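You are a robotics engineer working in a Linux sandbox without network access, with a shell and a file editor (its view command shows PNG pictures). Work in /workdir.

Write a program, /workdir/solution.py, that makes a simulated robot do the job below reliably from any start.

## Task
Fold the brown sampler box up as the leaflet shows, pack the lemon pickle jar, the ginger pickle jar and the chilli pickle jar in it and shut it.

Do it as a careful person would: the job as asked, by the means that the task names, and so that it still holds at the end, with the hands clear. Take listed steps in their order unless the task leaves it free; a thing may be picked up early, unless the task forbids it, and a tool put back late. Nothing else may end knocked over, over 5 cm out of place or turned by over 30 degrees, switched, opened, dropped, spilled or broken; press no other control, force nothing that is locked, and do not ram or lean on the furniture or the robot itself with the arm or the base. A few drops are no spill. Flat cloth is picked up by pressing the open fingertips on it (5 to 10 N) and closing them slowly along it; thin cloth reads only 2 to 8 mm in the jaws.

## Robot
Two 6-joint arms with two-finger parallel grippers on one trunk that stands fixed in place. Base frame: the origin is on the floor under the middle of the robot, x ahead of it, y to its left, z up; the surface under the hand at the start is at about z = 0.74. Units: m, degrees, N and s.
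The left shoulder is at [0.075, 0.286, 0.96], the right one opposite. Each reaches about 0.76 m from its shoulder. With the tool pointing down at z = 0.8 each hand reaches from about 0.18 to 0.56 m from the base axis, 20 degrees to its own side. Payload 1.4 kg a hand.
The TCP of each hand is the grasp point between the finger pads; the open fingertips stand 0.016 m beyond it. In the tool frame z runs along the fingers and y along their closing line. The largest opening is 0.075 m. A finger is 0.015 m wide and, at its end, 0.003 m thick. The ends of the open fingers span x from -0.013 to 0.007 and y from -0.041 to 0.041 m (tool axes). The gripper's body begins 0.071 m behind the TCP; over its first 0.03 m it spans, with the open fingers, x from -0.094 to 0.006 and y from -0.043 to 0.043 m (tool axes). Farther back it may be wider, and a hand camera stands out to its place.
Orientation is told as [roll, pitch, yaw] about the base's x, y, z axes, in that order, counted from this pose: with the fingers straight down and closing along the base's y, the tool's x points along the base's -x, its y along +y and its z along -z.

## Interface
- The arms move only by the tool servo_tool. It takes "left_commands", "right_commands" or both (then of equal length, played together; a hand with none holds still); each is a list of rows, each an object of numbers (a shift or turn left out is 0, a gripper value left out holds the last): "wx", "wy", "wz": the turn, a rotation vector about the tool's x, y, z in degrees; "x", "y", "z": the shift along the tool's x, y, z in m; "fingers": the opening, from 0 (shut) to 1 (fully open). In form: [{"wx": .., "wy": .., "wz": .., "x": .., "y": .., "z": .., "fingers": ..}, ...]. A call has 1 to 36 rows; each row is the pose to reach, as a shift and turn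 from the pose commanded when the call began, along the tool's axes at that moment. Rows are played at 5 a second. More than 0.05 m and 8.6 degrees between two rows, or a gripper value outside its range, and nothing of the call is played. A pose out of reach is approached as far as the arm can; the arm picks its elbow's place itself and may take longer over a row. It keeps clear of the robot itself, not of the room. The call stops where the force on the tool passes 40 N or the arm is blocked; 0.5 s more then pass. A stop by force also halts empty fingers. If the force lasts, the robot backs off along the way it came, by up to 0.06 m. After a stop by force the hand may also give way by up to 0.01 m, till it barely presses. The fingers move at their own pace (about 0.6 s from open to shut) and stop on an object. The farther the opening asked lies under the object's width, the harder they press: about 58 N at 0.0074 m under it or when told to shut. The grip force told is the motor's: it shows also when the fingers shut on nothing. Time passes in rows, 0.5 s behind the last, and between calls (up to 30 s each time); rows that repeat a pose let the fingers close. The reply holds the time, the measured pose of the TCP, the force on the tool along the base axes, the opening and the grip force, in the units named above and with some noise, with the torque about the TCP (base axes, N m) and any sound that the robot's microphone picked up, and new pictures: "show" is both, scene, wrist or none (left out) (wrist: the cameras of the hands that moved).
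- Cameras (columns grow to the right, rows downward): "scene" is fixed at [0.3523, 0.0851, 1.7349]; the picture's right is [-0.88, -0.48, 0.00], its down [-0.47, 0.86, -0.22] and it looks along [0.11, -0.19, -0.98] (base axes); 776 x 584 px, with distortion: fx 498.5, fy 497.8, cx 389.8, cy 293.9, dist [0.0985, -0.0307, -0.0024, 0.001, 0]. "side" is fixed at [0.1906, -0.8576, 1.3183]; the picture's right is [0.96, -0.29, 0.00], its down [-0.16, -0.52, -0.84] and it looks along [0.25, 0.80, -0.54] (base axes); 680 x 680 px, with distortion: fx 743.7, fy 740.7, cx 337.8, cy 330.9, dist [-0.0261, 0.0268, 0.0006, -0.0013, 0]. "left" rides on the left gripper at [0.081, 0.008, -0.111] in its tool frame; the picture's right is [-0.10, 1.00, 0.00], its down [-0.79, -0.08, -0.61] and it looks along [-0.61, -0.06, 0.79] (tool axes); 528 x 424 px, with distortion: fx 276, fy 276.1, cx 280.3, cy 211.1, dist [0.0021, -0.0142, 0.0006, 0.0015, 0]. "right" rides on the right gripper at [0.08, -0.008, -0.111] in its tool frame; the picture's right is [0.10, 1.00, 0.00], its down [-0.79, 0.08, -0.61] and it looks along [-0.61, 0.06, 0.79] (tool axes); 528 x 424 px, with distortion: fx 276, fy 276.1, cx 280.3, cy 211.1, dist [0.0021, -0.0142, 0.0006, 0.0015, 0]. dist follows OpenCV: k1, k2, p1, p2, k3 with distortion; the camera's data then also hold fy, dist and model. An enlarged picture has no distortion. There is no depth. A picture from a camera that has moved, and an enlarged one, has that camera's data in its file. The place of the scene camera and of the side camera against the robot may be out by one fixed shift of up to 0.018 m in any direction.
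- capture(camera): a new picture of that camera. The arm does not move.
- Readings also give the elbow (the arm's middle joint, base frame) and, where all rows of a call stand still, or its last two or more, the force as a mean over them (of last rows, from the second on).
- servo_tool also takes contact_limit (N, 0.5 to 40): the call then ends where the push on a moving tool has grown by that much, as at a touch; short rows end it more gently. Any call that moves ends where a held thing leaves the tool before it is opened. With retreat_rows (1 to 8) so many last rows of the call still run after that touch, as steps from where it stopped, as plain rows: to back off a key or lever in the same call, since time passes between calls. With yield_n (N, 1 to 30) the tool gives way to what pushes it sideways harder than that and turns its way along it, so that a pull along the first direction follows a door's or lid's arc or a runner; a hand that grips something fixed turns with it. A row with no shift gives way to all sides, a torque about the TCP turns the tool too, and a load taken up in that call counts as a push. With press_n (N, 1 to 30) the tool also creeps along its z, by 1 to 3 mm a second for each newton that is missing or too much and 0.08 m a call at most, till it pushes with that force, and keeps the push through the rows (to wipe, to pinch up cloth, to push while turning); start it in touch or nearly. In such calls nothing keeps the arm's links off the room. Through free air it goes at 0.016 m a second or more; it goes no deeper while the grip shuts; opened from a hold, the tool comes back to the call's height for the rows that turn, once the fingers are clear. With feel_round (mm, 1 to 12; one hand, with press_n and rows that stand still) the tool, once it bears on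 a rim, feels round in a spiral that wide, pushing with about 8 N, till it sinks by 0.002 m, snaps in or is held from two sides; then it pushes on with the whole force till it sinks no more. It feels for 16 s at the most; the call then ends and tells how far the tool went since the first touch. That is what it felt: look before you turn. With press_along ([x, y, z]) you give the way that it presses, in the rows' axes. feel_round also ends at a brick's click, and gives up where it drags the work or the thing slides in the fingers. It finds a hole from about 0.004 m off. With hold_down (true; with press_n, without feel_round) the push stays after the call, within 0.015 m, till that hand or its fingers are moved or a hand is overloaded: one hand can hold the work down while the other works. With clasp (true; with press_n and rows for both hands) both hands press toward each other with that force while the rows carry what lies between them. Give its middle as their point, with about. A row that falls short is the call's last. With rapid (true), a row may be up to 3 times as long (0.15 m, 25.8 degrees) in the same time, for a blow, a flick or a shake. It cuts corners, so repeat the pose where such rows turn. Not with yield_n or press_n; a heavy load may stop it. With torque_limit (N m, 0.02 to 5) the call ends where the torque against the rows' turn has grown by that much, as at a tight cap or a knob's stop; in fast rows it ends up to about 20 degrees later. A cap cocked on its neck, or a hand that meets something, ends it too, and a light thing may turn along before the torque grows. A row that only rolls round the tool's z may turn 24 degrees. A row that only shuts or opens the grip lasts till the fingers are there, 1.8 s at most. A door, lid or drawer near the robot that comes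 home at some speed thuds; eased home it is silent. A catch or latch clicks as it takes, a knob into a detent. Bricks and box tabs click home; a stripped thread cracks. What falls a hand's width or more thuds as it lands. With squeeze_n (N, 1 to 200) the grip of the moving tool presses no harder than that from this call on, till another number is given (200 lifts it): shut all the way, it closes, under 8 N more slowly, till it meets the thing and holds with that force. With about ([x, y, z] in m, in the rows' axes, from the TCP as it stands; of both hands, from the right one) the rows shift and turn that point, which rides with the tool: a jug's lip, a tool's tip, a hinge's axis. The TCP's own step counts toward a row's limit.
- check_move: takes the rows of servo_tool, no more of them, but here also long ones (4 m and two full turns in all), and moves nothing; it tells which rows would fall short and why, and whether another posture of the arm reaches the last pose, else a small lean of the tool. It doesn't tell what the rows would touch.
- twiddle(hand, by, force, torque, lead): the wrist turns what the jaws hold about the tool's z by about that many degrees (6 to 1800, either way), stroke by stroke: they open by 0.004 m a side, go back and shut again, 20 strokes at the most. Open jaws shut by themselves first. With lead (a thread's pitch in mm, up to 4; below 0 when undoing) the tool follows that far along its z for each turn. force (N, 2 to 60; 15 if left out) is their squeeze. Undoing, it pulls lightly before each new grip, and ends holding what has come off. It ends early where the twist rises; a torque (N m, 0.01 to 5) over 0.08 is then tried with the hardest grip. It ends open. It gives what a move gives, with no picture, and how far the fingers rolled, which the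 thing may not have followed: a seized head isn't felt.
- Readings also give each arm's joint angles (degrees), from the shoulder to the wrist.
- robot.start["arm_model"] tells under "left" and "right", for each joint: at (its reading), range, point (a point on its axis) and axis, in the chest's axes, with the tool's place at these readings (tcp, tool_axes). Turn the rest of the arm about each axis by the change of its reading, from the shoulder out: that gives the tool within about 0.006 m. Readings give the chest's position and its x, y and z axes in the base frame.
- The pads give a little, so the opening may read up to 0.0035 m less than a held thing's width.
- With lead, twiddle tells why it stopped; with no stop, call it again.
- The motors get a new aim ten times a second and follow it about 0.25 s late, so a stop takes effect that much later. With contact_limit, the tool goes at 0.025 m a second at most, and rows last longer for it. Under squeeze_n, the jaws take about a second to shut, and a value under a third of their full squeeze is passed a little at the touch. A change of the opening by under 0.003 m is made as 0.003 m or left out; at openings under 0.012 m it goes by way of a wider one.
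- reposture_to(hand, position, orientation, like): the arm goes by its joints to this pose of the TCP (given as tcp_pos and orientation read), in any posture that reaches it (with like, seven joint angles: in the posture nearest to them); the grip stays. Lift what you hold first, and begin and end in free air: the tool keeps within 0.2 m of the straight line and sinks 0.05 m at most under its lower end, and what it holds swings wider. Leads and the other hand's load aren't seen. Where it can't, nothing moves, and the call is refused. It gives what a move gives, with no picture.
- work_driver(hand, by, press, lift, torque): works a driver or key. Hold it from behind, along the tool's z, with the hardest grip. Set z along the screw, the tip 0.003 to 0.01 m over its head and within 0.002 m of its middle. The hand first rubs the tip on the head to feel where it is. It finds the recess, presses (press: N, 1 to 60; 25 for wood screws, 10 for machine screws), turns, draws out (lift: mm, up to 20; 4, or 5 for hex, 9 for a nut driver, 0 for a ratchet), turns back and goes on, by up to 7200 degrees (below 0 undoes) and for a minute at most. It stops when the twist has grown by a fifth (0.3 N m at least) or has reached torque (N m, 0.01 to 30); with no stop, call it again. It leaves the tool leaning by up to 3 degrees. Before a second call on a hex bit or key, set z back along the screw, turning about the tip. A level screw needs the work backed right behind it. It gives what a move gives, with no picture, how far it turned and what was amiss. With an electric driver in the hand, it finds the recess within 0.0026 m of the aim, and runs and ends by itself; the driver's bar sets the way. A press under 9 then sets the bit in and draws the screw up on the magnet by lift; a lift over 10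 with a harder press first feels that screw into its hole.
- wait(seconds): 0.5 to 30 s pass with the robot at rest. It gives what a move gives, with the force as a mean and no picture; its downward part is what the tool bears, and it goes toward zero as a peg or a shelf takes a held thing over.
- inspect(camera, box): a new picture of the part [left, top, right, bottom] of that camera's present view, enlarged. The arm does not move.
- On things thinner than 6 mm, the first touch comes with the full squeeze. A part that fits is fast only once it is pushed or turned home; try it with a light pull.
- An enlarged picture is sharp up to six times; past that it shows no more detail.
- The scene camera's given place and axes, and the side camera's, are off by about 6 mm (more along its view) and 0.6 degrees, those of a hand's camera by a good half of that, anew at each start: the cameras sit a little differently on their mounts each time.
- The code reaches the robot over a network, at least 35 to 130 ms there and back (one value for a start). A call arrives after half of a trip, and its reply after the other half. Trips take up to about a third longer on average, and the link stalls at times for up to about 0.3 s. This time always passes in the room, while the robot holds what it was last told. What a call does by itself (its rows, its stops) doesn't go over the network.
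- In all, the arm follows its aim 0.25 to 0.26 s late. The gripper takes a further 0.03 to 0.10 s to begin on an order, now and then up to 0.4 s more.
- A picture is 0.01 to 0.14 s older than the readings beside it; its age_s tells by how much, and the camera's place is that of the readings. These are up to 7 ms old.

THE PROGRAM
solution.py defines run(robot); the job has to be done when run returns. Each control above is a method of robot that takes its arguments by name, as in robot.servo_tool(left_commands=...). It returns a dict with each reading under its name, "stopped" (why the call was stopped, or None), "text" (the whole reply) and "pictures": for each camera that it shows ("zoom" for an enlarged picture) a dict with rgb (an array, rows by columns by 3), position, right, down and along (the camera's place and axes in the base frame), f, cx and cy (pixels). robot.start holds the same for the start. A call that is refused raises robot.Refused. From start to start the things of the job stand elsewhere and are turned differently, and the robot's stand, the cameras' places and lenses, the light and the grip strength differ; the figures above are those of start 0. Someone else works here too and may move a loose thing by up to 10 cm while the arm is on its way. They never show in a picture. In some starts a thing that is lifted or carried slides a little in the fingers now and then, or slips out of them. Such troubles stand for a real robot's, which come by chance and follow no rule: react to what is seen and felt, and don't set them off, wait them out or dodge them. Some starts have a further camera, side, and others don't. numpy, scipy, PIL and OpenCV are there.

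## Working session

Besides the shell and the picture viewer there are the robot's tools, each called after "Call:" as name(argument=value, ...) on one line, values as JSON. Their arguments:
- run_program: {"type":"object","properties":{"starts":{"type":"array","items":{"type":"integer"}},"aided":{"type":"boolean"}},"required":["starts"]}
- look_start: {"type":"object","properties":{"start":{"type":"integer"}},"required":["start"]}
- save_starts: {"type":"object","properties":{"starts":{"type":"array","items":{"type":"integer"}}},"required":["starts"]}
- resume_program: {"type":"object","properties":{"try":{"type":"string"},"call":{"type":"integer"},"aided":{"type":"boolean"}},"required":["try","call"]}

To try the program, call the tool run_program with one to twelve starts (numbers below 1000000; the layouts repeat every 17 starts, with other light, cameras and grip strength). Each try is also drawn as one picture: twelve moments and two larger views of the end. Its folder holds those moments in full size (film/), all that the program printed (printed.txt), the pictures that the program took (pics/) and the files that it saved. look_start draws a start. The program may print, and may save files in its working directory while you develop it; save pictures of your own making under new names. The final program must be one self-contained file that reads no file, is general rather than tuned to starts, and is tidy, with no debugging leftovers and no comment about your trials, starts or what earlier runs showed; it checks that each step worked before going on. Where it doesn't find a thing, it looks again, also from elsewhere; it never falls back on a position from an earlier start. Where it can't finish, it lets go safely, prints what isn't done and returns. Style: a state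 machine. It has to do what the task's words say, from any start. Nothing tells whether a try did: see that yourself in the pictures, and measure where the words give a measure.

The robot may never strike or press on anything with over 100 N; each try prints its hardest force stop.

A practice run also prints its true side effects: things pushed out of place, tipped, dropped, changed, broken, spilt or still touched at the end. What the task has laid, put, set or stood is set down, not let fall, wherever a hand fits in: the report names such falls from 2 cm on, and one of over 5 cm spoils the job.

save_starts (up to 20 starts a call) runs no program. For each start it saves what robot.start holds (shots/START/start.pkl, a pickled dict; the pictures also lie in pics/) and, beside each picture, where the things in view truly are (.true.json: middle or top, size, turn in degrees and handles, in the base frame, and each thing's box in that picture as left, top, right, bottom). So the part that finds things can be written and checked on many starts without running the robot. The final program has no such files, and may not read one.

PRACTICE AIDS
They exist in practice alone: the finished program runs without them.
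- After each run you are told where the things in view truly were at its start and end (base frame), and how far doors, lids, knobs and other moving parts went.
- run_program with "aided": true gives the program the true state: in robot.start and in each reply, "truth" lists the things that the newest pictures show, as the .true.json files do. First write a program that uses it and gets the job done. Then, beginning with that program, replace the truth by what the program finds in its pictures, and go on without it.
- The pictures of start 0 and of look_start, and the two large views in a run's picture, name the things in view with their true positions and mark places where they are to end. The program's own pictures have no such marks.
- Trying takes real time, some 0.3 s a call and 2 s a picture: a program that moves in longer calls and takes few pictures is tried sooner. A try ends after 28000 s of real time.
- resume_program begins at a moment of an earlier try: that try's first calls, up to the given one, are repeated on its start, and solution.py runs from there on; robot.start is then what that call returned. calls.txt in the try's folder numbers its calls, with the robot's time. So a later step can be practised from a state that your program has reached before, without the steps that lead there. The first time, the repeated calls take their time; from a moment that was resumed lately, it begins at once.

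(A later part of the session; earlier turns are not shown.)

```bash
cd /workdir; sed -n 330,600p src/m5_job.py; cat src/m6_run.py
```

```text
            if abs(angle) > 4:
                self.go('left', [tipped(a, 88 if angle < 0 else -86.5)[1] for a in steps(angle, 0, 5)])

    def back_wall(self):
        """Tips the tray up onto its back wall, which lies on the table."""
        self.take_front_wall()
        self.carry('left', TIP_PLACE)
        self.prepare_tipping()
        course = [(a, 6 * ramp(a, 0, 25)) for a in steps(0, 89, 5) + [89] * 6] + [(a, 2 * ramp(a, 40, 89)) for a in steps(89, 0, 6)]
        self.go('left', [self.tipped(angle, -86.5)[1]._replace(force=-UP * newtons) for angle, newtons in course])
        self.level_tray()
        require(self.arms['left'].width > 7, 'the box slipped out of the jaws')
        self.tracker.loosen(4)
        require(self.measure('back', (35, 18, 0), 'scene', 'left') > 6, 'the back wall does not stay bent')
        self.done.add('back wall')
        return self.crease_lid

    def on_flap(self, lid, v, lean, opening, out=0):
        """The jaws astride the flap of a lid in this frame, leaning at an angle to the table."""
        slope = math.degrees(math.atan2(-lid.axes[2, 0], lid.axes[2, 2]))
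        return withdrawn(lid.crease((-298.4, v, 0), (-1, 0, 0), ALONG).astride(lean - slope, opening, 18, 25), out)

    def crease_lid(self):
        """The left hand offers the flap to the right one, which bends the lid over while it keeps the back wall down."""
        def offered(opening, out=0):
            return self.on_flap(self.tracker.panel('lid'), -20, self.slope() + self.tracker.angle('flap') + 25, opening, out)

        self.take_front_wall()
        self.carry('left', WING_PLACE)
        self.prepare_tipping()
        tipped, flat = self.tipped, self.tracker.box
        self.go('left', [tipped(angle, 88)[1] for angle in steps(0, -25, 5)])
        try:
            self.tracker.box = tipped(-25, 88)[0]
            self.tracker.loosen(3, back=8, lid=4)
            self.approach('right', lambda: offered(70, 55), 'scene')
            self.go('right', [offered(70), offered(40), offered(12)])
            self.pinch('right', offered(0), 1, 4.5, 'the flap')
        finally:
            self.tracker.box = flat
        start = -25, self.tracker.angle('back'), self.tracker.angle('lid')
        course = [*np.linspace(start, (0, 15, 70), 7), *np.linspace((0, 15, 70), (15, 0, 114), 7), *[(15, 0, 114)] * 6,
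                  *np.linspace((15, 0, 114), (0, 32, 56), 7)]
        ways = {'left': [], 'right': []}
        for angle, back, lid in course:
            tray, aim = tipped(angle, 88 if angle < 0 else -135.4)
            ways['left'].append(aim)
            ways['right'].append(self.on_flap(self.tracker.panel('lid', tray, back=back, lid=lid), -20, back + lid - angle, 0))
        self.rig.move(ways)
        last = ways['right'][-1]._replace(opening=30)
        self.go('right', [last] * 2 + [withdrawn(last, 45)])
        self.level_tray()
        self.tracker.expect('back', 28, 12)
        self.tracker.loosen(3, flap=4)
        require(self.measure('lid', (58, 35, 5), 'scene', 'right', 'left') > 30, 'the lid does not stay bent')
        self.done.add('lid crease')
        return self.wings

    def lid(self, slope=None):
        """The frame of the lid as it stands, or as it would stand if it were pushed to this slope."""
        back, lid = self.tracker.angle('back'), self.tracker.angle('lid')
        change = 0 if slope is None else slope - back - lid
        return self.tracker.panel('lid', back=back + 0.25 * change, lid=lid + 0.75 * change)

    def wings(self):
        self.take_front_wall()
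        self.carry('left', WING_PLACE)
        for s in SIDES:
            wing = SIDES[s] + ' wing'
            if self.tracker.angle(wing) < 50:
                self.bend_wing(s)
            for _ in range(3):
                if wing not in self.done:
                    self.squeeze_wing(s)
            require(wing in self.done, f'the {wing} does not stay in')
        return self.flap

    def bend_wing(self, s):
        wing = SIDES[s] + ' wing'

        def on_wing(angle, opening, slope=70, out=0):
            tip = self.lid(slope).crease((-257, s * 77, 0), (0, s, 0), (-1, 0, 0)).point(way(angle) * 20)
            crease = self.lid(70).crease((-257, s * 77, 0), (0, s, 0), (-1, 0, 0))
            return withdrawn(crease.aim(np.zeros(3), -ALONG, -way(angle), opening)._replace(tip=tip), out)

        self.tracker.loosen(1, back=2, lid=4)
        self.approach('right', lambda: on_wing(self.tracker.angle(wing), 60, self.slope(), 70), 'scene')
        angle, slope = self.tracker.angle(wing), self.slope()
        self.go('right', [on_wing(angle, 60, slope)] + [on_wing(angle, 60 - 45 * k, slope + (70 - slope) * k) for k in (0.3, 0.6, 1)])
        self.pinch('right', on_wing(angle, 0), 1, 4.5, f'the {wing}')
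        self.go('right', [on_wing(a, 0) for a in steps(angle, 138) + [138] * 2 + steps(138, 75)] + [on_wing(75, 16)] * 2 + [on_wing(75, 25, out=70)])
        self.tracker.expect(wing, 72, 8)
        self.tracker.loosen(2, back=5, lid=7)
        self.locate('scene', 'right')
        require(self.tracker.angle(wing) > 50, f'the {wing} does not stay bent')

    def squeeze_wing(self, s):
        """One finger stays behind the lid while the other sweeps the wing over and squeezes it flat against the lid."""
        wing = SIDES[s] + ' wing'

        def astride(v, inner, outer, newtons=0, out=0):
            aim = self.lid(min(self.slope(), 78)).aim((0, 0, 0), (1, 0, 0), (0, -s, 0), inner - outer, (0, -s * newtons, 0))
            return aim._replace(tip=self.lid().point((-253 - out, s * v, (inner + outer) / 2)))

        self.approach('right', lambda: astride(112, 33, -20, out=80))
        self.go('right', [astride(112, 33, -20)])
        self.go('right', [astride(*step) for step in ((90, 33, -20, 1), (78, 33, -16, 3), (66, 30, -12, 3.5), (56, 26, -8, 3.5),
                                                     (50, 19, -5, 3), (45, 13, -3, 2), (40, 11, -3, 2))], pace=0.25)
        self.go('right', [astride(40, 4.5, -1.5)._replace(opening=0)] * 8)
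        flat = 2 < self.arms['right'].width < 9
        self.go('right', [astride(56, 15, -10), astride(80, 30, -15), astride(104, 30, -15), astride(104, 30, -15, out=90)])
        self.tracker.expect(wing, 91 if flat else 80, 4)
        self.tracker.loosen(2, back=3, lid=5)
        self.locate('scene', 'right')
        if flat and self.tracker.angle(wing) > LEAST[wing]:
            self.done.add(wing)

    def flap(self):
        def on_flap(slope, lean, opening, out=0):
            return self.on_flap(self.lid(slope), 25, lean, opening, out)

        def standing(opening, out=0):
            return on_flap(self.slope(), self.slope() + self.tracker.angle('flap') - 8, opening, out)

        self.take_front_wall()
        self.rest('right')
        self.carry('left', SHUT_PLACE)
        if 'flap' not in self.done:
            self.approach('right', lambda: standing(70, 55))
            self.go('right', [standing(70), standing(40), standing(12)])
            lean = 68 + self.tracker.angle('flap')
            self.pinch('right', on_flap(68, lean, 0), 1, 4.5, 'the flap')
            self.go('right', [on_flap(*at, 0) for at in np.vstack([np.linspace((68, lean), (22, 160), 12), np.linspace((22, 160), (54, 123), 6)])]
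                    + [on_flap(54, 123, 20)] * 2 + [on_flap(54, 123, 30, 60)])
            self.tracker.loosen(2, back=5, lid=9)
            self.rest('right')
            require(self.measure('flap', (68, 30, 0), 'scene', 'left') > LEAST['flap'], 'the flap does not stay bent')
            self.done.add('flap')
        self.let_go('left')
        return self.pack

    # ---- jars and lid

    def packed(self, jar):
        return np.abs(self.tracker.box.local(self.tracker.jar(jar))[:2]).max() < 68

    def pack(self):
        self.rest_both()
        self.find_jars([jar for jar in LIDS if jar not in self.done])
        for _ in range(8):
            outside = [jar for jar in LIDS if not self.packed(jar)]
            if not outside:
                return self.lower_lid
            taken = [self.tracker.box.local(self.tracker.jar(jar))[:2] for jar in LIDS if jar not in outside]
            pocket = max(POCKETS, key=lambda pocket: min([50] + [np.linalg.norm(other - pocket) for other in taken]))
            target = self.tracker.box.point((*pocket, 3)), self.tracker.heading - 90
            moves = [(move.grip, jar, move) for jar in outside if (move := self.plan_move(jar, [target]))]
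            if moves:
                self.pack_jar(*min(moves)[1:])
            else:
                self.shift_jar(max(outside, key=lambda jar: self.grasps(jar)[:1]), self.swept(SHUT_PLACE))
        raise Trouble('the jars do not stay in the box')

    def pack_jar(self, jar, move):
        if self.pick(jar, move):
            self.set_down(jar, move)
            self.tracker.loosen(1)
            require(jar in self.see_jars(move.hand) | self.see_jars('scene') and self.packed(jar), f'the {jar} jar is not in the box')
            self.done.add(jar)

    def at_back(self, u, z, lean=16, newtons=0, pitch=8):
        """The right hand behind the box, wide open, told by its lower fingertip."""
        crease = self.tracker.box.crease((-86.5, 0, HALF), (-1, 0, 0), ALONG)
        return crease.finger(np.array([-86.5 - u, 0, z - HALF]), lean, -75, pitch=pitch, force=unit([-1, 0, -0.3]) * newtons)

    def at_front(self, u, z, lean=50, gap=0, force=None):
        """The left hand before the box, told by its upper fingertip."""
        return self.front().finger(np.array([u - 86.5, 0, z - HALF]), lean, gap, pitch=22, force=force)

    def lower_lid(self):
        """One right finger raises the back wall and the other brings the lid down, until the wings are in the tray.
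        The left fingers keep the box from sliding away."""
        self.approach('left', lambda: self.at_front(125, 80))
        self.go('left', [self.at_front(115, 44), self.at_front(87, 44)], pace=0.5)
        self.tracker.loosen(1)
        low = ramp(self.slope(), 72, 46)
        self.approach('right', lambda: self.at_back(-210 - 80 * low, 25 + 15 * low, 26 + 9 * low, 0, 8 + 7 * low))
        self.go('right', [self.at_back(-210, 25, 26), self.at_back(-180, 11, 19)]
                + [self.at_back(u, z) for u, z in ((-160, 11), (-140, 11), (-122, 11), (-119, 19), (-116, 27))])
        push = ((-112, 31, 2), (-108, 33, 3), (-104, 34, 4), (-100, 34, 5), (-96, 34, 6), (-92, 34, 7), (-88, 34, 7), (-88, 34, 7))
        self.rig.move({'left': [self.at_front(87, 44, force=np.array([-n, 0, 0])) for _, _, n in push],
                       'right': [self.at_back(u, z, 16, n) for u, z, n in push]})
        self.go('right', [self.at_back(-88, 34, lean, 6) for lean in steps(16, 56, 5)])
        self.go('left', [self.at_front(u, 44) for u in (92, 100, 125)] + [self.at_front(135, 60)])
        self.tracker.loosen(6, flap=4)
        self.locate('left', 'scene', guesses=[dict(back=86, lid=70), dict(back=70, lid=65)])
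        require(self.slope() > 148 and min(self.tracker.angle(SIDES[s] + ' wing') for s in SIDES) > 75, 'the wings did not go in')
        return self.tuck_flap

    def tuck_flap(self):
        """The left hand straddles the lid's front edge: one finger holds the flap in while the other presses the lid down."""
        def astride(gape, flap, clear=0, lower=None):
            edge = (-86.5, 0, HALF) + way(180 - back) * 48.9 + way(gape) * 163
            upper = edge - way(gape) * 22 + way(gape + 90) * (HALF + clear)
            u, _, z = upper - (lower or edge + way(gape - flap) * 21 + way(gape - flap + 90) * (HALF + clear))
            return self.at_front(upper[0], upper[2], math.degrees(math.atan2(-u, z)), math.hypot(u, z))

        back, gape, flap = self.tracker.angle('back'), 180 - self.slope(), self.tracker.angle('flap')
        self.go('left', [self.at_front(135, 90), withdrawn(astride(gape, flap, 12), 45), astride(gape, flap, 12), astride(gape, flap, 3)]
                + [astride(*angles) for angles in np.linspace((gape, flap), (20, 118), 8)] + [astride(angle, 118) for angle in (20, 18, 16, 14, 12, 12)])
        self.go('left', [astride(gape, 90, 0, (u, 0, z)) for gape, u, z in ((11.5, 76, 67), (11, 86, 70), (10, 100, 69), (8, 110, 62), (5, 112, 54), (2, 112, 46), (0, 112, 41))])
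        self.rig.move({'left': [astride(10, 90, 0, (112, 0, 68)), self.at_front(115, 120, 60, 60)],
                       'right': [withdrawn(self.arms['right'].pose, millimetres) for millimetres in (20, 80)]})
        self.tracker.loosen(6)
        self.look_at_lid()
        require(self.slope() > 168, 'the flap did not go in')
        self.done.add('flap in the tray')
        return self.press_lid

    def look_at_lid(self):
        self.locate('left', 'scene', spread=3, guesses=[dict(back=back, lid=lid, flap=flap) for back, lid, flap in (
            (87, 93, 88), (87, 85, 90), (86, 74, 72), (65, 62, 70), (45, 55, 70))])

    def press_lid(self):
        """Presses the lid and the front wall's top home."""
        def on_top(u, z, newtons=0):
            return self.on_top(u, 0, z, newtons, (0.3, -0.15))

        self.rest('left')
        self.approach('right', lambda: on_top(62, 110))
        for u, newtons in ((60, 10), (85, 20)):
            self.go('right', [on_top(u, z) for z in (80, 70, 62, 57)] + [on_top(u, 54, newtons * k) for k in (0.3, 0.6) + (1,) * 6] + [on_top(u, 80)])
        self.rest('right')
        return self.inspect

    def inspect(self):
        self.travel('left', self.at_front(115, 120, 60, 60))
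        self.tracker.loosen(3)
        self.look_at_lid()
        require(self.slope() > 175, 'the lid does not stay shut')
        self.done.add('shut lid')
        self.rest('left')
        return None
    # ---- the machine

    def free_hand(self, hand):
        """Lets go of whatever the hand holds, without dropping it, and draws the hand back."""
        arm = self.arms[hand]
        holds = arm.grip > 8 and arm.width > 1
        if holds and arm.width > 36 and arm.pose.tip[2] > TABLE + 0.02:
            with contextlib.suppress(Trouble):
                self.go(hand, [raised(arm.pose, 11 - (arm.pose.tip[2] - TABLE) * 1000)], contact_limit=12)
        pose = arm.pose._replace(opening=min(arm.width + 14, 75) if holds else None)
        if self.planner(hand, arm.width).gaps(arm.q[None])['card'][0] < 0.03 or pose.tip[2] < TABLE + 0.05:
            for aims in ([pose] * 3, [withdrawn(pose, 30)], [raised(withdrawn(pose, 30), 50)]):
                with contextlib.suppress(Trouble):
                    self.go(hand, aims, squeeze_n=200)
        self.pinching.discard(hand)

    def free_hands(self):
        self.free_hand('right')
        with contextlib.suppress(Trouble):
            self.level_tray()
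        self.free_hand('left')
        for hand in ('right', 'left', 'right'):
            with contextlib.suppress(Trouble):
                self.rest(hand)

    def recover(self):
        """With the hands clear, looks at how things stand, and strikes off what has come undone."""
        self.free_hands()
        if not self.found:
            return self.survey
        tracker = self.tracker
        tracker.loosen(10, **{name: 10 for name in NAMES[1:] if tracker.angle(name) > 10})
        if self.done.issuperset(LIDS):
            self.travel('left', self.at_front(115, 120, 60, 60))
            self.look_at_lid()
            self.done.discard('flap in the tray')
            if self.slope() > 168:
                self.done.add('flap in the tray')
                return self.press_lid
        else:
            self.look_round()
        self.done -= {name for name, least in LEAST.items() if tracker.angle(name) < least - 8 and ('ear' not in name or tracker.angle('front') < 20)}
        return self.clear_table

    def look_round(self):
        """Finds the box again, with the fixed camera and with a hand above it."""
        rolled = 'front wall' not in self.done and 'far front ear' in self.done
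        guesses = [dict(front=a, top=b / 2, inner=b / 2) for a, b in ((2, 2), (25, 15), (48, 50), (50, 95), (88, 95), (88, 170))] if rolled else [{}]
        self.locate('scene', guesses=guesses)
        tip = self.tracker.box.point((40, 0, 160))
        tip[:2] = np.clip(tip[:2], (0.34, -0.07), (0.42, 0.05))
        self.travel('left', Aim(tip, facing(self.arms['left'].radial(tip), 15), 75))
        self.locate('left', 'scene', guesses=guesses)
        self.rest('left')

    def work(self, state):
        """Runs the states. After a step that went wrong it recovers and goes on with the first step that is not done."""
        visits, failures = collections.Counter(), collections.Counter()
        while state and max(failures.values(), default=0) < 5:
            visits[state.__name__] += 1
            try:
                require(visits[state.__name__] < 25, 'no headway')
                state = state()
            except Trouble as trouble:
                print(f'{state.__name__}: {trouble}')
                failures[state.__name__] += 1
                state = self.recover
        if state:
            self.free_hands()
            print('Not done:', ', '.join(part + ' jar' * (part in LIDS) for _, parts in STEPS for part in parts if part not in self.done))
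        else:
            print('The box is folded, packed and shut.')


def run(robot):
    job = Job(robot)
    job.work(job.survey)
```

```bash
cd /workdir; cat src/dev.py; cat br.py; cat go.sh; cat off2.py; cat ed.py
```

```text
# ================================================================ development harness
import builtins, pickle, glob, os, time as _time, traceback, inspect as _ins
np.set_printoptions(precision=0, suppress=True, linewidth=200)
_log = open('log.txt', 'w')
def print(*a): builtins.print(*a, file=_log, flush=True)
TRUE = {'front wall': 'front', 'wall top': 'top', 'inner wall': 'inner', 'back wall': 'back', 'lid': 'lid', 'lid flap': 'flap'}
for _a, _b in (('left', 'far'), ('right', 'near')):
    TRUE.update({_a + ' side': _b + ' wall', _a + ' front ear': _b + ' front ear', _a + ' back ear': _b + ' back ear', _a + ' lid wing': _b + ' wing'})
def short(n): return ''.join(w[0] for w in n.split()[:-1]).upper() + n.split()[-1][:3 if ' ' not in n else 2]
class Proxy:
    def __init__(s, robot): s.robot, s.start, s.n, s.last, s.truth, s.Refused = robot, robot.start, 0, robot.start, {}, robot.Refused
    def __getattr__(s, name):
        def call(**k):
            r = getattr(s.robot, name)(**k); s.n += 1
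            if 'time' in r: s.last = r
            if name in ('capture', 'inspect') and 'truth' in r: s.truth = {t['name']: t for t in r['truth']}
            odd = [l for l in r['text'].split('\n') if not l.startswith(('left_', 'right_', 'chest', 'time', 'head pan', 'left joints', 'right joints', 'stops so far'))]
            if name != 'servo_tool': odd = [l for l in odd if 'heard' in l or 'stopped' in l]
            if odd: print('   !', where(), ' | '.join(odd).replace('out of reach, approached as far as the arm can', 'OOR').replace('; the commanded pose is now the measured one', '').replace(' (the readings are from after the stop)', '')[:200])
            return r
        return call
def where():
    f = _ins.currentframe(); out = []
    while f:
        if hasattr(Job, f.f_code.co_name) and f.f_code.co_name not in ('go', 'look', 'locate', 'work', 'see_jars', 'explain', 'measure', 'look_at_lid'): out.append('%s:%d' % (f.f_code.co_name, f.f_lineno))
        f = f.f_back
    return out[0].split(':')[0] + '<' + out[1] if len(out) > 1 and hasattr(Hands, out[0].split(':')[0]) else out[0] if out else ''
class D: troubles = 0; job = None; k = 0; state = ''; quiet = False
def overlay(view, fit, text):
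    tr, p = D.job.tracker, view.picture; im = p.rgb[:, :, ::-1].copy(); eye = tr.eye(view)
    panel, flat = tr.outline.visible(tr.x[6:20], tr.box.local(eye.origin))[:2]; Rs, ts = unfold(tr.x[6:20])
    X = eye.local(tr.box.point(np.einsum('nij,nj->ni', Rs[panel], flat) + ts[panel])) / 1000
    for uv in np.clip(p.pixels(X[X[:, 2] > .03]), -99, 9999): cv2.circle(im, (int(uv[0] * 4), int(uv[1] * 4)), 4, (0, 255, 0) if fit else (0, 0, 255), -1, cv2.LINE_AA, 2)
    im = cv2.resize(im, (528, int(im.shape[0] * 528 / im.shape[1])), interpolation=cv2.INTER_AREA)[:424]
    cv2.putText(im, text, (3, 36), 0, .6, (0, 255, 255), 1, cv2.LINE_AA); cv2.imwrite('a%03d.png' % D.k, im); D.k += 1
def compare():
    tr, T = D.job.tracker, D.job.rig.robot.truth; out = ''
    for n, m in TRUE.items():
        t = T.get('brown sampler box ' + n)
        if t and (abs(t['now'] - D.seen.get(m, (0, 0))[0]) > 2 or abs(tr.angle(m) - t['now'] - D.seen.get(m, (0, 0))[1]) > 2.5):
            out += ' %s=%.0f%+.0f' % (short(m), t['now'], tr.angle(m) - t['now']); D.seen[m] = t['now'], tr.angle(m) - t['now']
    b = T.get('brown sampler box')
    if b:
        e = np.r_[(tr.x[:2] - b['centre'][:2]) * 1000, tr.heading - b['yaw'] + 90]; at = np.r_[np.array(b['centre'][:2]) * 1000, b['yaw'] - 90, b['tilt']]
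        if np.abs(at - D.seen.get('at', 0)).max() > 2.5: out += ' box(%.0f %.0f %.0f t%.0f)' % tuple(at); D.seen['at'] = at
        if np.abs(e - D.seen.get('e', 0)).max() > 2: out += ' err(%.0f %.0f %.1f)' % tuple(e); D.seen['e'] = e
    return out
D.seen = {}; Tracker.SOURCE['side'] = slice(20, 26)
_observe, _move = Tracker.observe, Rig.move
def observe(tr, view):
    fit = _observe(tr, view); text = where()
    if text.startswith('search') or D.quiet: return fit
    s = 'NONE' if fit is None else 's%.2f z%.0f' % (np.average(fit['support'], weights=fit['weight']), fit['surprise']); c = compare()
    if c or fit is None or fit['surprise'] > 20 or D.state in WATCH: print('  a%d %s %s %s%s' % (D.k, view.camera[0].upper(), text, s, c))
    overlay(view, fit, text); return fit
def move(rig, ways, *a, **k):
    try: _move(rig, ways, *a, **k)
    finally:
        if D.state in WATCH and not where().startswith('travel'):
            B = rig.tracker.box
            for h in ways:
                arm = rig.arms[h]; extra = ''
                if WATCH[D.state]:
                    cam = WATCH[D.state] if WATCH[D.state] != 'hand' else h; extra = 'a%d' % D.k
                    x, P, post = rig.tracker.x.copy(), rig.tracker.P.copy(), dict(rig.tracker.posture)
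                    overlay(rig.view(cam, None if cam == 'side' else B.point((-40, 0, 30)), .2), None, where()); extra += compare()
                    rig.tracker.x, rig.tracker.P, rig.tracker.posture = x, P, post
                print('    %s %s tip%s F%s w%.1f g%.0f %s' % (where(), h[0], B.local(arm.pose.tip), arm.force @ B.axes, arm.width, arm.grip, extra))
_locate, _explain = Hands.locate, Hands.explain
def explain(job, views, slide, *a):
    r = _explain(job, views, slide, *a); D.tried.append('%d:%.1f/%.2f' % (slide, *r[:2])); return r
def locate(job, *cameras, guesses=({},), **k):
    tr = job.tracker; views = {c: job.view(c) for c in cameras}; crease = list(guesses[0])
    job.view, D.quiet, D.tried, ok = (lambda c: views.get(c) or Hands.view(job, c)), True, [], None
    try: _locate(job, *cameras, guesses=guesses, **k); ok = True
    finally:
        D.quiet = False; job.__dict__.pop('view', 0); c = compare(); text = where()
        if c or len(D.tried) > 1 or crease or D.state in WATCH:
            print('  a%d %s %s %s%s%s' % (D.k, ''.join(c[0].upper() for c in cameras), text, ' '.join(D.tried), ''.join(' [%s %.0f]' % (short(n), tr.angle(n)) for n in crease), c))
        for v in views.values(): overlay(v, ok, text)
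D.tried = []
Tracker.observe, Rig.move, Hands.locate, Hands.explain = observe, move, locate, explain
def run(robot):
    proxy = Proxy(robot)
    if robot.start['time'] > .5:
        num = os.getcwd().split('start')[-1]; best = None
        for f in sorted(glob.glob('/workdir/runs/*_start%s/snap*.pkl' % num)):
            n, state, last, blob = pickle.load(open(f, 'rb'))
            d = abs(last['time'] - robot.start['time']) * .002 + sum(np.linalg.norm(np.array(last[h + '_tcp_pos']) - robot.start[h + '_tcp_pos']) for h in HANDS)
            if state != 'exp' and (best is None or d <= best[0]): best = d, f, n, state, blob
        print('resumed', round(best[0], 4), best[1]); proxy.n, state = best[2:4]
        job = Job.__new__(Job); job.rig = Rig.__new__(Rig); job.tracker = Tracker(); blob = pickle.loads(best[4])
        job.tipped = None; job.__dict__.update(blob['job']); job.tracker.__dict__.update(blob['tracker']); job.rig.__dict__.update(blob['rig'])
        job.rig.robot, job.rig.tracker = proxy, job.tracker; job.arms = job.rig.arms = {}
        for h, d in blob['arms'].items():
            arm = job.arms[h] = Arm.__new__(Arm); arm.__dict__.update(d); arm.tracker = job.tracker
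            arm.chain = Chain.__new__(Chain); arm.chain.__dict__.update(d['chain'])
        state = FROM or {'shut': 'lower_lid'}.get(state, state)
    else: job, state = Job(proxy), 'survey'
    D.job = job
    def wrapped(name):
        method = getattr(job, name)
        def state():
            D.state = name
            blob = dict(job={k: v for k, v in job.__dict__.items() if k not in ('rig', 'tracker', 'arms') and not callable(v)},
                        tracker={k: v for k, v in job.tracker.__dict__.items() if k != 'outline'},
                        rig={k: v for k, v in job.rig.__dict__.items() if k not in ('robot', 'tracker', 'arms')},
                        arms={h: {k: (v.__dict__ if k == 'chain' else v) for k, v in a.__dict__.items() if k != 'tracker'} for h, a in job.arms.items()})
            pickle.dump((proxy.n, name, {k: v for k, v in proxy.last.items() if k != 'pictures'}, pickle.dumps(blob)), open('snap%03d.pkl' % proxy.n, 'wb'))
            print('== %s call %d t%.0f cpu%.0f' % (name, proxy.n, proxy.last['time'], _time.process_time()))
            if name == STOP: raise SystemExit
            try: return method()
            except Trouble as t:
                tb = [f for f in traceback.extract_tb(t.__traceback__) if hasattr(Job, f.name)]
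                print('TROUBLE', t, [(f.name, f.lineno) for f in tb])
                post = dict(job.tracker.posture), job.tracker.state
                for cam in ('scene', 'left', 'right'): overlay(job.rig.view(cam, job.tracker.box.point((0, 0, 30)), .3), None, 'TROUBLE')
                job.tracker.posture, job.tracker.state = post; print('  a%d-%d %s' % (D.k - 3, D.k - 1, compare())); D.troubles += 1
                if D.troubles > RECOVER * 3: raise SystemExit
                raise
        state.__name__ = name
        return state
    for name in STATES: setattr(job, name, wrapped(name))
    try: job.work(getattr(job, state))
    except SystemExit: pass
    except Exception: print(traceback.format_exc()[-900:])
    print('END call %d t%.0f cpu%.0f' % (proxy.n, proxy.last['time'], _time.process_time()))
STATES = 'survey clear_table pull_blank side_walls claw_wall bend_wall back_ears front_ears roll_front lock_front back_wall crease_lid wings flap pack lower_lid tuck_flap press_lid inspect recover'.split()
WATCH, STOP, FROM, RECOVER = {}, None, None, True
import sys,glob,re,time
n=sys.argv[1] if len(sys.argv)>1 else sorted(glob.glob('/workdir/runs/*'))[-1].split('/')[-1][:3]; ctx=int(sys.argv[2]) if len(sys.argv)>2 else 2
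AB=dict(survey='su',clear_table='ct',side_walls='',pull_blank='PULL',claw_wall='c',bend_wall='b',back_ears='be',front_ears='fe',roll_front='ro',lock_front='lo',back_wall='bw',crease_lid='cl',wings='wi',flap='fl',pack='pa',lower_lid='ll',tuck_flap='tf',press_lid='pl',inspect='in',recover='REC')
for d in sorted(glob.glob('/workdir/runs/%s_*'%n)):
    try: L=open(d+'/log.txt').read().split('\n')
    except OSError: print(d,'no log'); continue
    st=int(d.split('start')[1]); S=[]
    for l in L:
        m=re.match(r'== (\w+) call (\d+)',l)
        if m and AB.get(m[1],m[1]): S.append(AB.get(m[1],m[1])+(m[2] if m[1] not in('claw_wall',) else ''))
    print('##',d.split('/')[-1],'L%d'%(st%17),' '.join(S),[l for l in L if l.startswith('END')])
    show=set()
    for i,l in enumerate(L):
        if l.startswith('TROUBLE'): show|=set(range(i-ctx,i+2))
        if l.startswith(('   !','Trace','The box','Not done',' File','  File')) and 'heard: click' not in l or 'Error' in l: show.add(i)
    for i in sorted(show):
        if 0<=i<len(L) and not L[i].startswith('=='): print(L[i][:210])
print(time.strftime('%H:%M'))
cd /workdir; for d in $(ls -d runs/* | tail -${1:-1}); do echo "#### $d"; cat $d/log.txt | cut -c1-230; done; date
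import pickle,sys,glob,json
exec(''.join(open('/workdir/src/'+f).read()+'\n\n' for f in ('m0_geo.py','m1_box.py','m2_see.py','m3_rig.py','m4_hands.py','m5_job.py')))
np.set_printoptions(precision=0,suppress=True,linewidth=200)
class Fake:
    def __init__(s,i): s.start=pickle.load(open(f'/workdir/shots/{i}/start.pkl','rb'))
job=Job(Fake(0)); tr=job.tracker
def park(h,aim=None):
    a=job.arms[h]; aim=aim or REST[h]; a.q=a.solve(aim)[0]; a.reading=a.command=(aim.tip,aim.R)
    if aim.opening is not None: a.width=aim.opening
def mk(place,**ang):
    tr.put(*place,1)
    for k,v in ang.items(): tr.expect(k.replace('_',' '),v,1)
def chk(h,aims,show=False):
    a=job.arms[h]; q=None; Q=[]; M=[]; W=[]; w=0
    for aim in aims:
        if aim.tip is None: continue
        q,m,(t,R)=a.solve(aim,q); w=w if aim.opening is None else aim.opening
        q,m=a.chain.inverse(t,R,q); Q.append(q); M.append(min(m,q[2]/RAD-8)); W.append(w)
    P=job.planner(h,max(W)); G={k:round(g.min()*1000) for k,g in P.gaps(np.array(Q)).items()}
    if show:
        for q,m,w in zip(Q,M,W): print('  ',np.degrees(q),round(m),{k:round(g[0]*1000) for k,g in job.planner(h,w).gaps(q[None]).items() if g[0]<.025})
    k=int(np.argmin(M))
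    return round(M[k]),G,np.degrees(Q[k])
def brief(r): return 'm%d '%r[0]+(str(r[2]) if r[0]<6 else '')+' '.join('%s%d'%(k[:2],v) for k,v in r[1].items() if v<15 and k not in('card','table'))
for h in HANDS: park(h)
def load(f):
    n,state,last,blob=pickle.load(open(f,'rb')); blob=pickle.loads(blob)
    job.__dict__.update(blob['job']); tr.__dict__.update(blob['tracker'])
    for h,d in blob['arms'].items():
        a=job.arms[h]; c=a.chain; a.__dict__.update(d); a.chain=c; c.__dict__.update(d['chain'])
_B=np.array([[2,19,-114,11],[-75,16,-88,45],[22,18,-158,22],[92,0,-137,23],[-2,26,-75,32.]]); _B=np.vstack([_B,_B*[1,-1,1,1]])/1000
def body(aim):
    C=aim.tip+_B[:,:3]@aim.R.T; d=np.maximum([-.1,-.43,.807]-C,C-[.15,.43,.852]); return round((np.linalg.norm(np.maximum(d,0),axis=1)+np.minimum(d.max(1),0)-_B[:,3]).min()*1000)
def sub(f,a,b):
    f='/workdir/src/'+f; s=open(f).read(); assert s.count(a)==1,(f,a,s.count(a)); open(f,'w').write(s.replace(a,b))
def between(f,a,b,new):
    f='/workdir/src/'+f; s=open(f).read(); assert s.count(a)==1,(f,a,s.count(a)); i=s.index(a); j=len(s) if b is None else s.index(b,i+1); open(f,'w').write(s[:i]+new+s[j:])
```

```bash
cd /workdir; for s in 20 22 31; do echo "### $s"; cat runs/099_start$s/log.txt | cut -c1-200 | head -45; done
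```

```text
### 20
== survey call 0 t0 cpu1
  a0 S survey:1339 s0.82 z0 box(433 -123 70 t0) err(19 11 -0.7)
  a1 R survey:1346 s0.79 z3 err(12 9 -0.7)
  a3 L survey:1346 s0.73 z8 err(13 4 -0.5)
== clear_table call 14 t33 cpu7
== side_walls call 15 t33 cpu8
== pull_blank call 15 t33 cpu8
  a8 SR pull_blank:1403 0:23.9/0.83 box(380 -106 71 t0)
== clear_table call 23 t53 cpu12
== side_walls call 24 t53 cpu13
== claw_wall call 24 t53 cpu13
  a11 SR approach<claw_wall:1425 0:19.4/0.73 err(13 6 -0.3)
== claw_wall call 33 t76 cpu15
  a13 R approach<claw_wall:1427 0:5.5/0.75 Fwa=26-1
== bend_wall call 39 t86 cpu15
  a14 R bend_wall:1452 0:1.6/0.64 15:1.5/0.63 Fwa=84+4 box(381 -108 72 t3) err(11 8 -0.2)
  a15 SR carry<bend_wall:1453 0:11.9/0.68 box(387 -59 56 t3) err(14 6 -1.0)
TROUBLE a pose is out of reach [('bend_wall', 1458), ('go', 1016)]
  a17-19  Fwa=136-48 FFea=-3+3 FBea=-3+3 Nwa=5-5 box(384 -56 58 t5) err(17 3 -3.0)
bend_wall: a pose is out of reach
== recover call 50 t110 cpu17
  a20 S look_round:1933 0:0.0/0.00 15:0.0/0.00 0:12.0/0.83 0:12.0/0.83 0:12.0/0.83 0:12.0/0.83 0:20.2/0.83 Fwa=81-2 Nwa=1-1 box(403 -186 38 t0) err(15 8 0.0)
== clear_table call 60 t132 cpu23
== side_walls call 61 t132 cpu23
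== claw_wall call 61 t132 cpu23
== bend_wall call 67 t148 cpu25
  a25 R bend_wall:1452 0:1.5/0.68 Fwa=88+1
  a26 SR carry<bend_wall:1453 0:11.8/0.69 box(388 -57 55 t0)
  a28 RS bend_wall:1461 0:16.4/0.62 15:16.3/0.62 Fwa=83-6 FFea=-6+6 FBea=-6+6
== side_walls call 78 t177 cpu29
== claw_wall call 78 t177 cpu29
  a30 SR approach<claw_wall:1425 0:19.1/0.67 Fwa=83-3
== claw_wall call 86 t198 cpu30
  a32 R approach<claw_wall:1427 0:4.0/0.68 Nwa=30-2
== claw_wall call 94 t216 cpu31
  a33 SR approach<claw_wall:1427 0:12.6/0.77 Nwa=72-49 box(382 -53 54 t0)
== claw_wall call 103 t236 cpu32
  a36 SR approach<claw_wall:1427 0:12.8/0.79 Nwa=77-70 box(375 -49 54 t0)
   ! claw_wall:1437 stopped in row 10 (right hand): the force on the tool passed its limit at 40 N
TROUBLE stopped in row 10 (right hand): the force on the tool passed its limit at 40 N (the readings are from after the stop); the commanded pose is now the measured one [('claw_wall', 1437), ('go', 1
  a39-41  Nwa=119-112 box(370 -46 53 t0) err(20 5 0.6)
claw_wall: stopped in row 10 (right hand): the force on the tool passed its limit at 40 N (the readings are from after the stop); the commanded pose is now the measured one
== recover call 114 t251 cpu35
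  a42 S look_round:1933 0:0.0/0.00 15:0.0/0.00 0:0.0/0.00 0:0.0/0.00 0:0.0/0.00 0:0.0/0.00 fro=2-2 top=3-3 bac=2-2 lid=8-7 Nwa=78-71 box(370 -499 -8 t28) err(20 458 61.6)
TROUBLE the box is not to be seen [('recover', 1925), ('look_round', 1933), ('locate', 2038), ('locate', 1081), ('search', 1052)]
### 22
== survey call 0 t0 cpu1
   ! travel<rest:1034 head pan, tilt: [3.5, 61.1]
   ! travel<rest:1034 head pan, tilt: [3.5, 61.1]
  a0 S survey:1339 s0.77 z0 box(308 -92 46 t0) err(0 14 0.4)
   ! travel<survey:1345 head pan, tilt: [3.5, 61.1]
  a1 R survey:1346 s0.76 z5 err(-6 13 0.5)
   ! travel<survey:1345 head pan, tilt: [3.5, 61.1]
  a2 R survey:1346 s0.78 z6 err(-8 11 0.1)
   ! travel<rest:1034 head pan, tilt: [3.5, 61.1]
   ! travel<survey:1345 head pan, tilt: [3.5, 61.1]
  a3 L survey:1346 s0.69 z3 err(-6 7 0.2)
   ! travel<survey:1345 head pan, tilt: [3.5, 61.1]
   ! travel<rest:1034 head pan, tilt: [3.5, 61.1]
== clear_table call 14 t32 cpu7
== side_walls call 15 t32 cpu7
== claw_wall call 15 t32 cpu8
   ! travel<approach:1099 head pan, tilt: [3.5, 61.1]
   ! claw_wall:1429 head pan, tilt: [3.5, 61.1]
   ! claw_wall:1431 head pan, tilt: [3.5, 61.1]
   ! squeeze<claw_wall:1433 head pan, tilt: [3.5, 61.1]
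   ! squeeze<claw_wall:1433 head pan, tilt: [3.5, 61.1]
   ! claw_wall:1437 head pan, tilt: [3.5, 61.1]
   ! claw_wall:1439 head pan, tilt: [3.5, 61.1]
== claw_wall call 24 t54 cpu9
   ! travel<approach:1099 head pan, tilt: [3.5, 61.1]
  a8 R approach<claw_wall:1427 0:5.0/0.77 Fwa=26-0
   ! claw_wall:1429 head pan, tilt: [3.5, 61.1]
   ! claw_wall:1431 head pan, tilt: [3.5, 61.1]
   ! squeeze<claw_wall:1433 head pan, tilt: [3.5, 61.1]
   ! squeeze<claw_wall:1433 head pan, tilt: [3.5, 61.1]
   ! claw_wall:1437 head pan, tilt: [3.5, 61.1]
   ! claw_wall:1439 head pan, tilt: [3.5, 61.1]
== claw_wall call 32 t69 cpu9
   ! travel<approach:1099 head pan, tilt: [3.5, 61.1]
  a9 R approach<claw_wall:1427 0:6.8/0.80 Fwa=44-3 box(313 -97 46 t0)
   ! claw_wall:1429 head pan, tilt: [3.5, 61.1]
   ! claw_wall:1431 head pan, tilt: [3.5, 61.1]
   ! squeeze<claw_wall:1433 head pan, tilt: [3.5, 61.1]
   ! squeeze<claw_wall:1433 head pan, tilt: [3.5, 61.1]
== bend_wall call 38 t78 cpu10
   ! bend_wall:1448 head pan, tilt: [3.5, 61.1]
   ! pinch<bend_wall:1449 head pan, tilt: [3.5, 61.1]
  a10 R bend_wall:1452 0:2.0/0.63 15:2.1/0.63 Fwa=84+4 box(312 -99 46 t3) err(-8 10 0.4)
   ! carry<bend_wall:1453 head pan, tilt: [3.5, 61.1]
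  a11 SR carry<bend_wall:1453 0:6.1/0.54 15:5.7/0.55 box(406 -59 54 t3) err(-6 8 0.4)
### 31
== survey call 0 t0 cpu1
   ! travel<rest:1034 head pan, tilt: [-5.3, 59.3]
   ! travel<rest:1034 head pan, tilt: [-5.3, 59.3]
  a0 S survey:1339 s0.78 z0 box(380 -140 30 t0) err(20 -15 -0.5)
   ! travel<survey:1345 head pan, tilt: [-5.3, 59.3]
  a1 R survey:1346 s0.78 z6 err(13 -8 -0.6)
   ! travel<survey:1345 head pan, tilt: [-5.3, 59.3]
   ! travel<rest:1034 head pan, tilt: [-5.3, 59.3]
   ! travel<survey:1345 head pan, tilt: [-5.3, 59.3]
  a3 L survey:1346 s0.73 z9 err(7 -4 -0.2)
   ! travel<survey:1345 head pan, tilt: [-5.3, 59.3]
   ! travel<rest:1034 head pan, tilt: [-5.3, 59.3]
== clear_table call 14 t33 cpu7
   ! travel<look_out:1220 head pan, tilt: [-5.3, 59.3]
   ! travel<pick:1274 head pan, tilt: [-5.3, 59.3]
   ! pick<shift_jar:1307 head pan, tilt: [-5.3, 59.3]
   ! pinch<pick:1280 head pan, tilt: [-5.3, 59.3]
   ! set_down<shift_jar:1308 head pan, tilt: [-5.3, 59.3]
   ! set_down<shift_jar:1308 head pan, tilt: [-5.3, 59.3]
   ! travel<rest:1034 head pan, tilt: [-5.3, 59.3]
== clear_table call 25 t55 cpu10
== side_walls call 26 t55 cpu11
== claw_wall call 26 t55 cpu11
   ! travel<approach:1099 head pan, tilt: [-5.3, 59.3]
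  a10 SR approach<claw_wall:1425 0:6.0/0.55 15:7.0/0.61
   ! claw_wall:1429 head pan, tilt: [-5.3, 59.3]
   ! claw_wall:1431 head pan, tilt: [-5.3, 59.3]
   ! squeeze<claw_wall:1433 head pan, tilt: [-5.3, 59.3]
   ! claw_wall:1437 head pan, tilt: [-5.3, 59.3]
   ! claw_wall:1439 head pan, tilt: [-5.3, 59.3]
== claw_wall call 34 t78 cpu13
   ! travel<approach:1099 head pan, tilt: [-5.3, 59.3]
  a12 R approach<claw_wall:1427 0:4.9/0.76 Nwa=26-7
   ! claw_wall:1429 head pan, tilt: [-5.3, 59.3]
   ! claw_wall:1431 head pan, tilt: [-5.3, 59.3]
   ! squeeze<claw_wall:1433 head pan, tilt: [-5.3, 59.3] | stopped in row 1 (right hand): the force on the tool passed its limit at 40 N
TROUBLE stopped in row 1 (right hand): the force on the tool passed its limit at 40 N (the readings are from after the stop); the commanded pose is now the measured one [('claw_wall', 1433), ('squeeze
  a13-15 
claw_wall: stopped in row 1 (right hand): the force on the tool passed its limit at 40 N (the readings are from after the stop); the commanded pose is now the measured one
== recover call 42 t84 cpu14
   ! free_hand:1898 head pan, tilt: [-5.3, 59.3]
   ! free_hand:1898 head pan, tilt: [-5.3, 59.3]
   ! free_hand:1898 head pan, tilt: [-5.3, 59.3]
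   ! travel<rest:1034 head pan, tilt: [-5.3, 59.3]
   ! travel<look_round:1936 head pan, tilt: [-5.3, 59.3]
```

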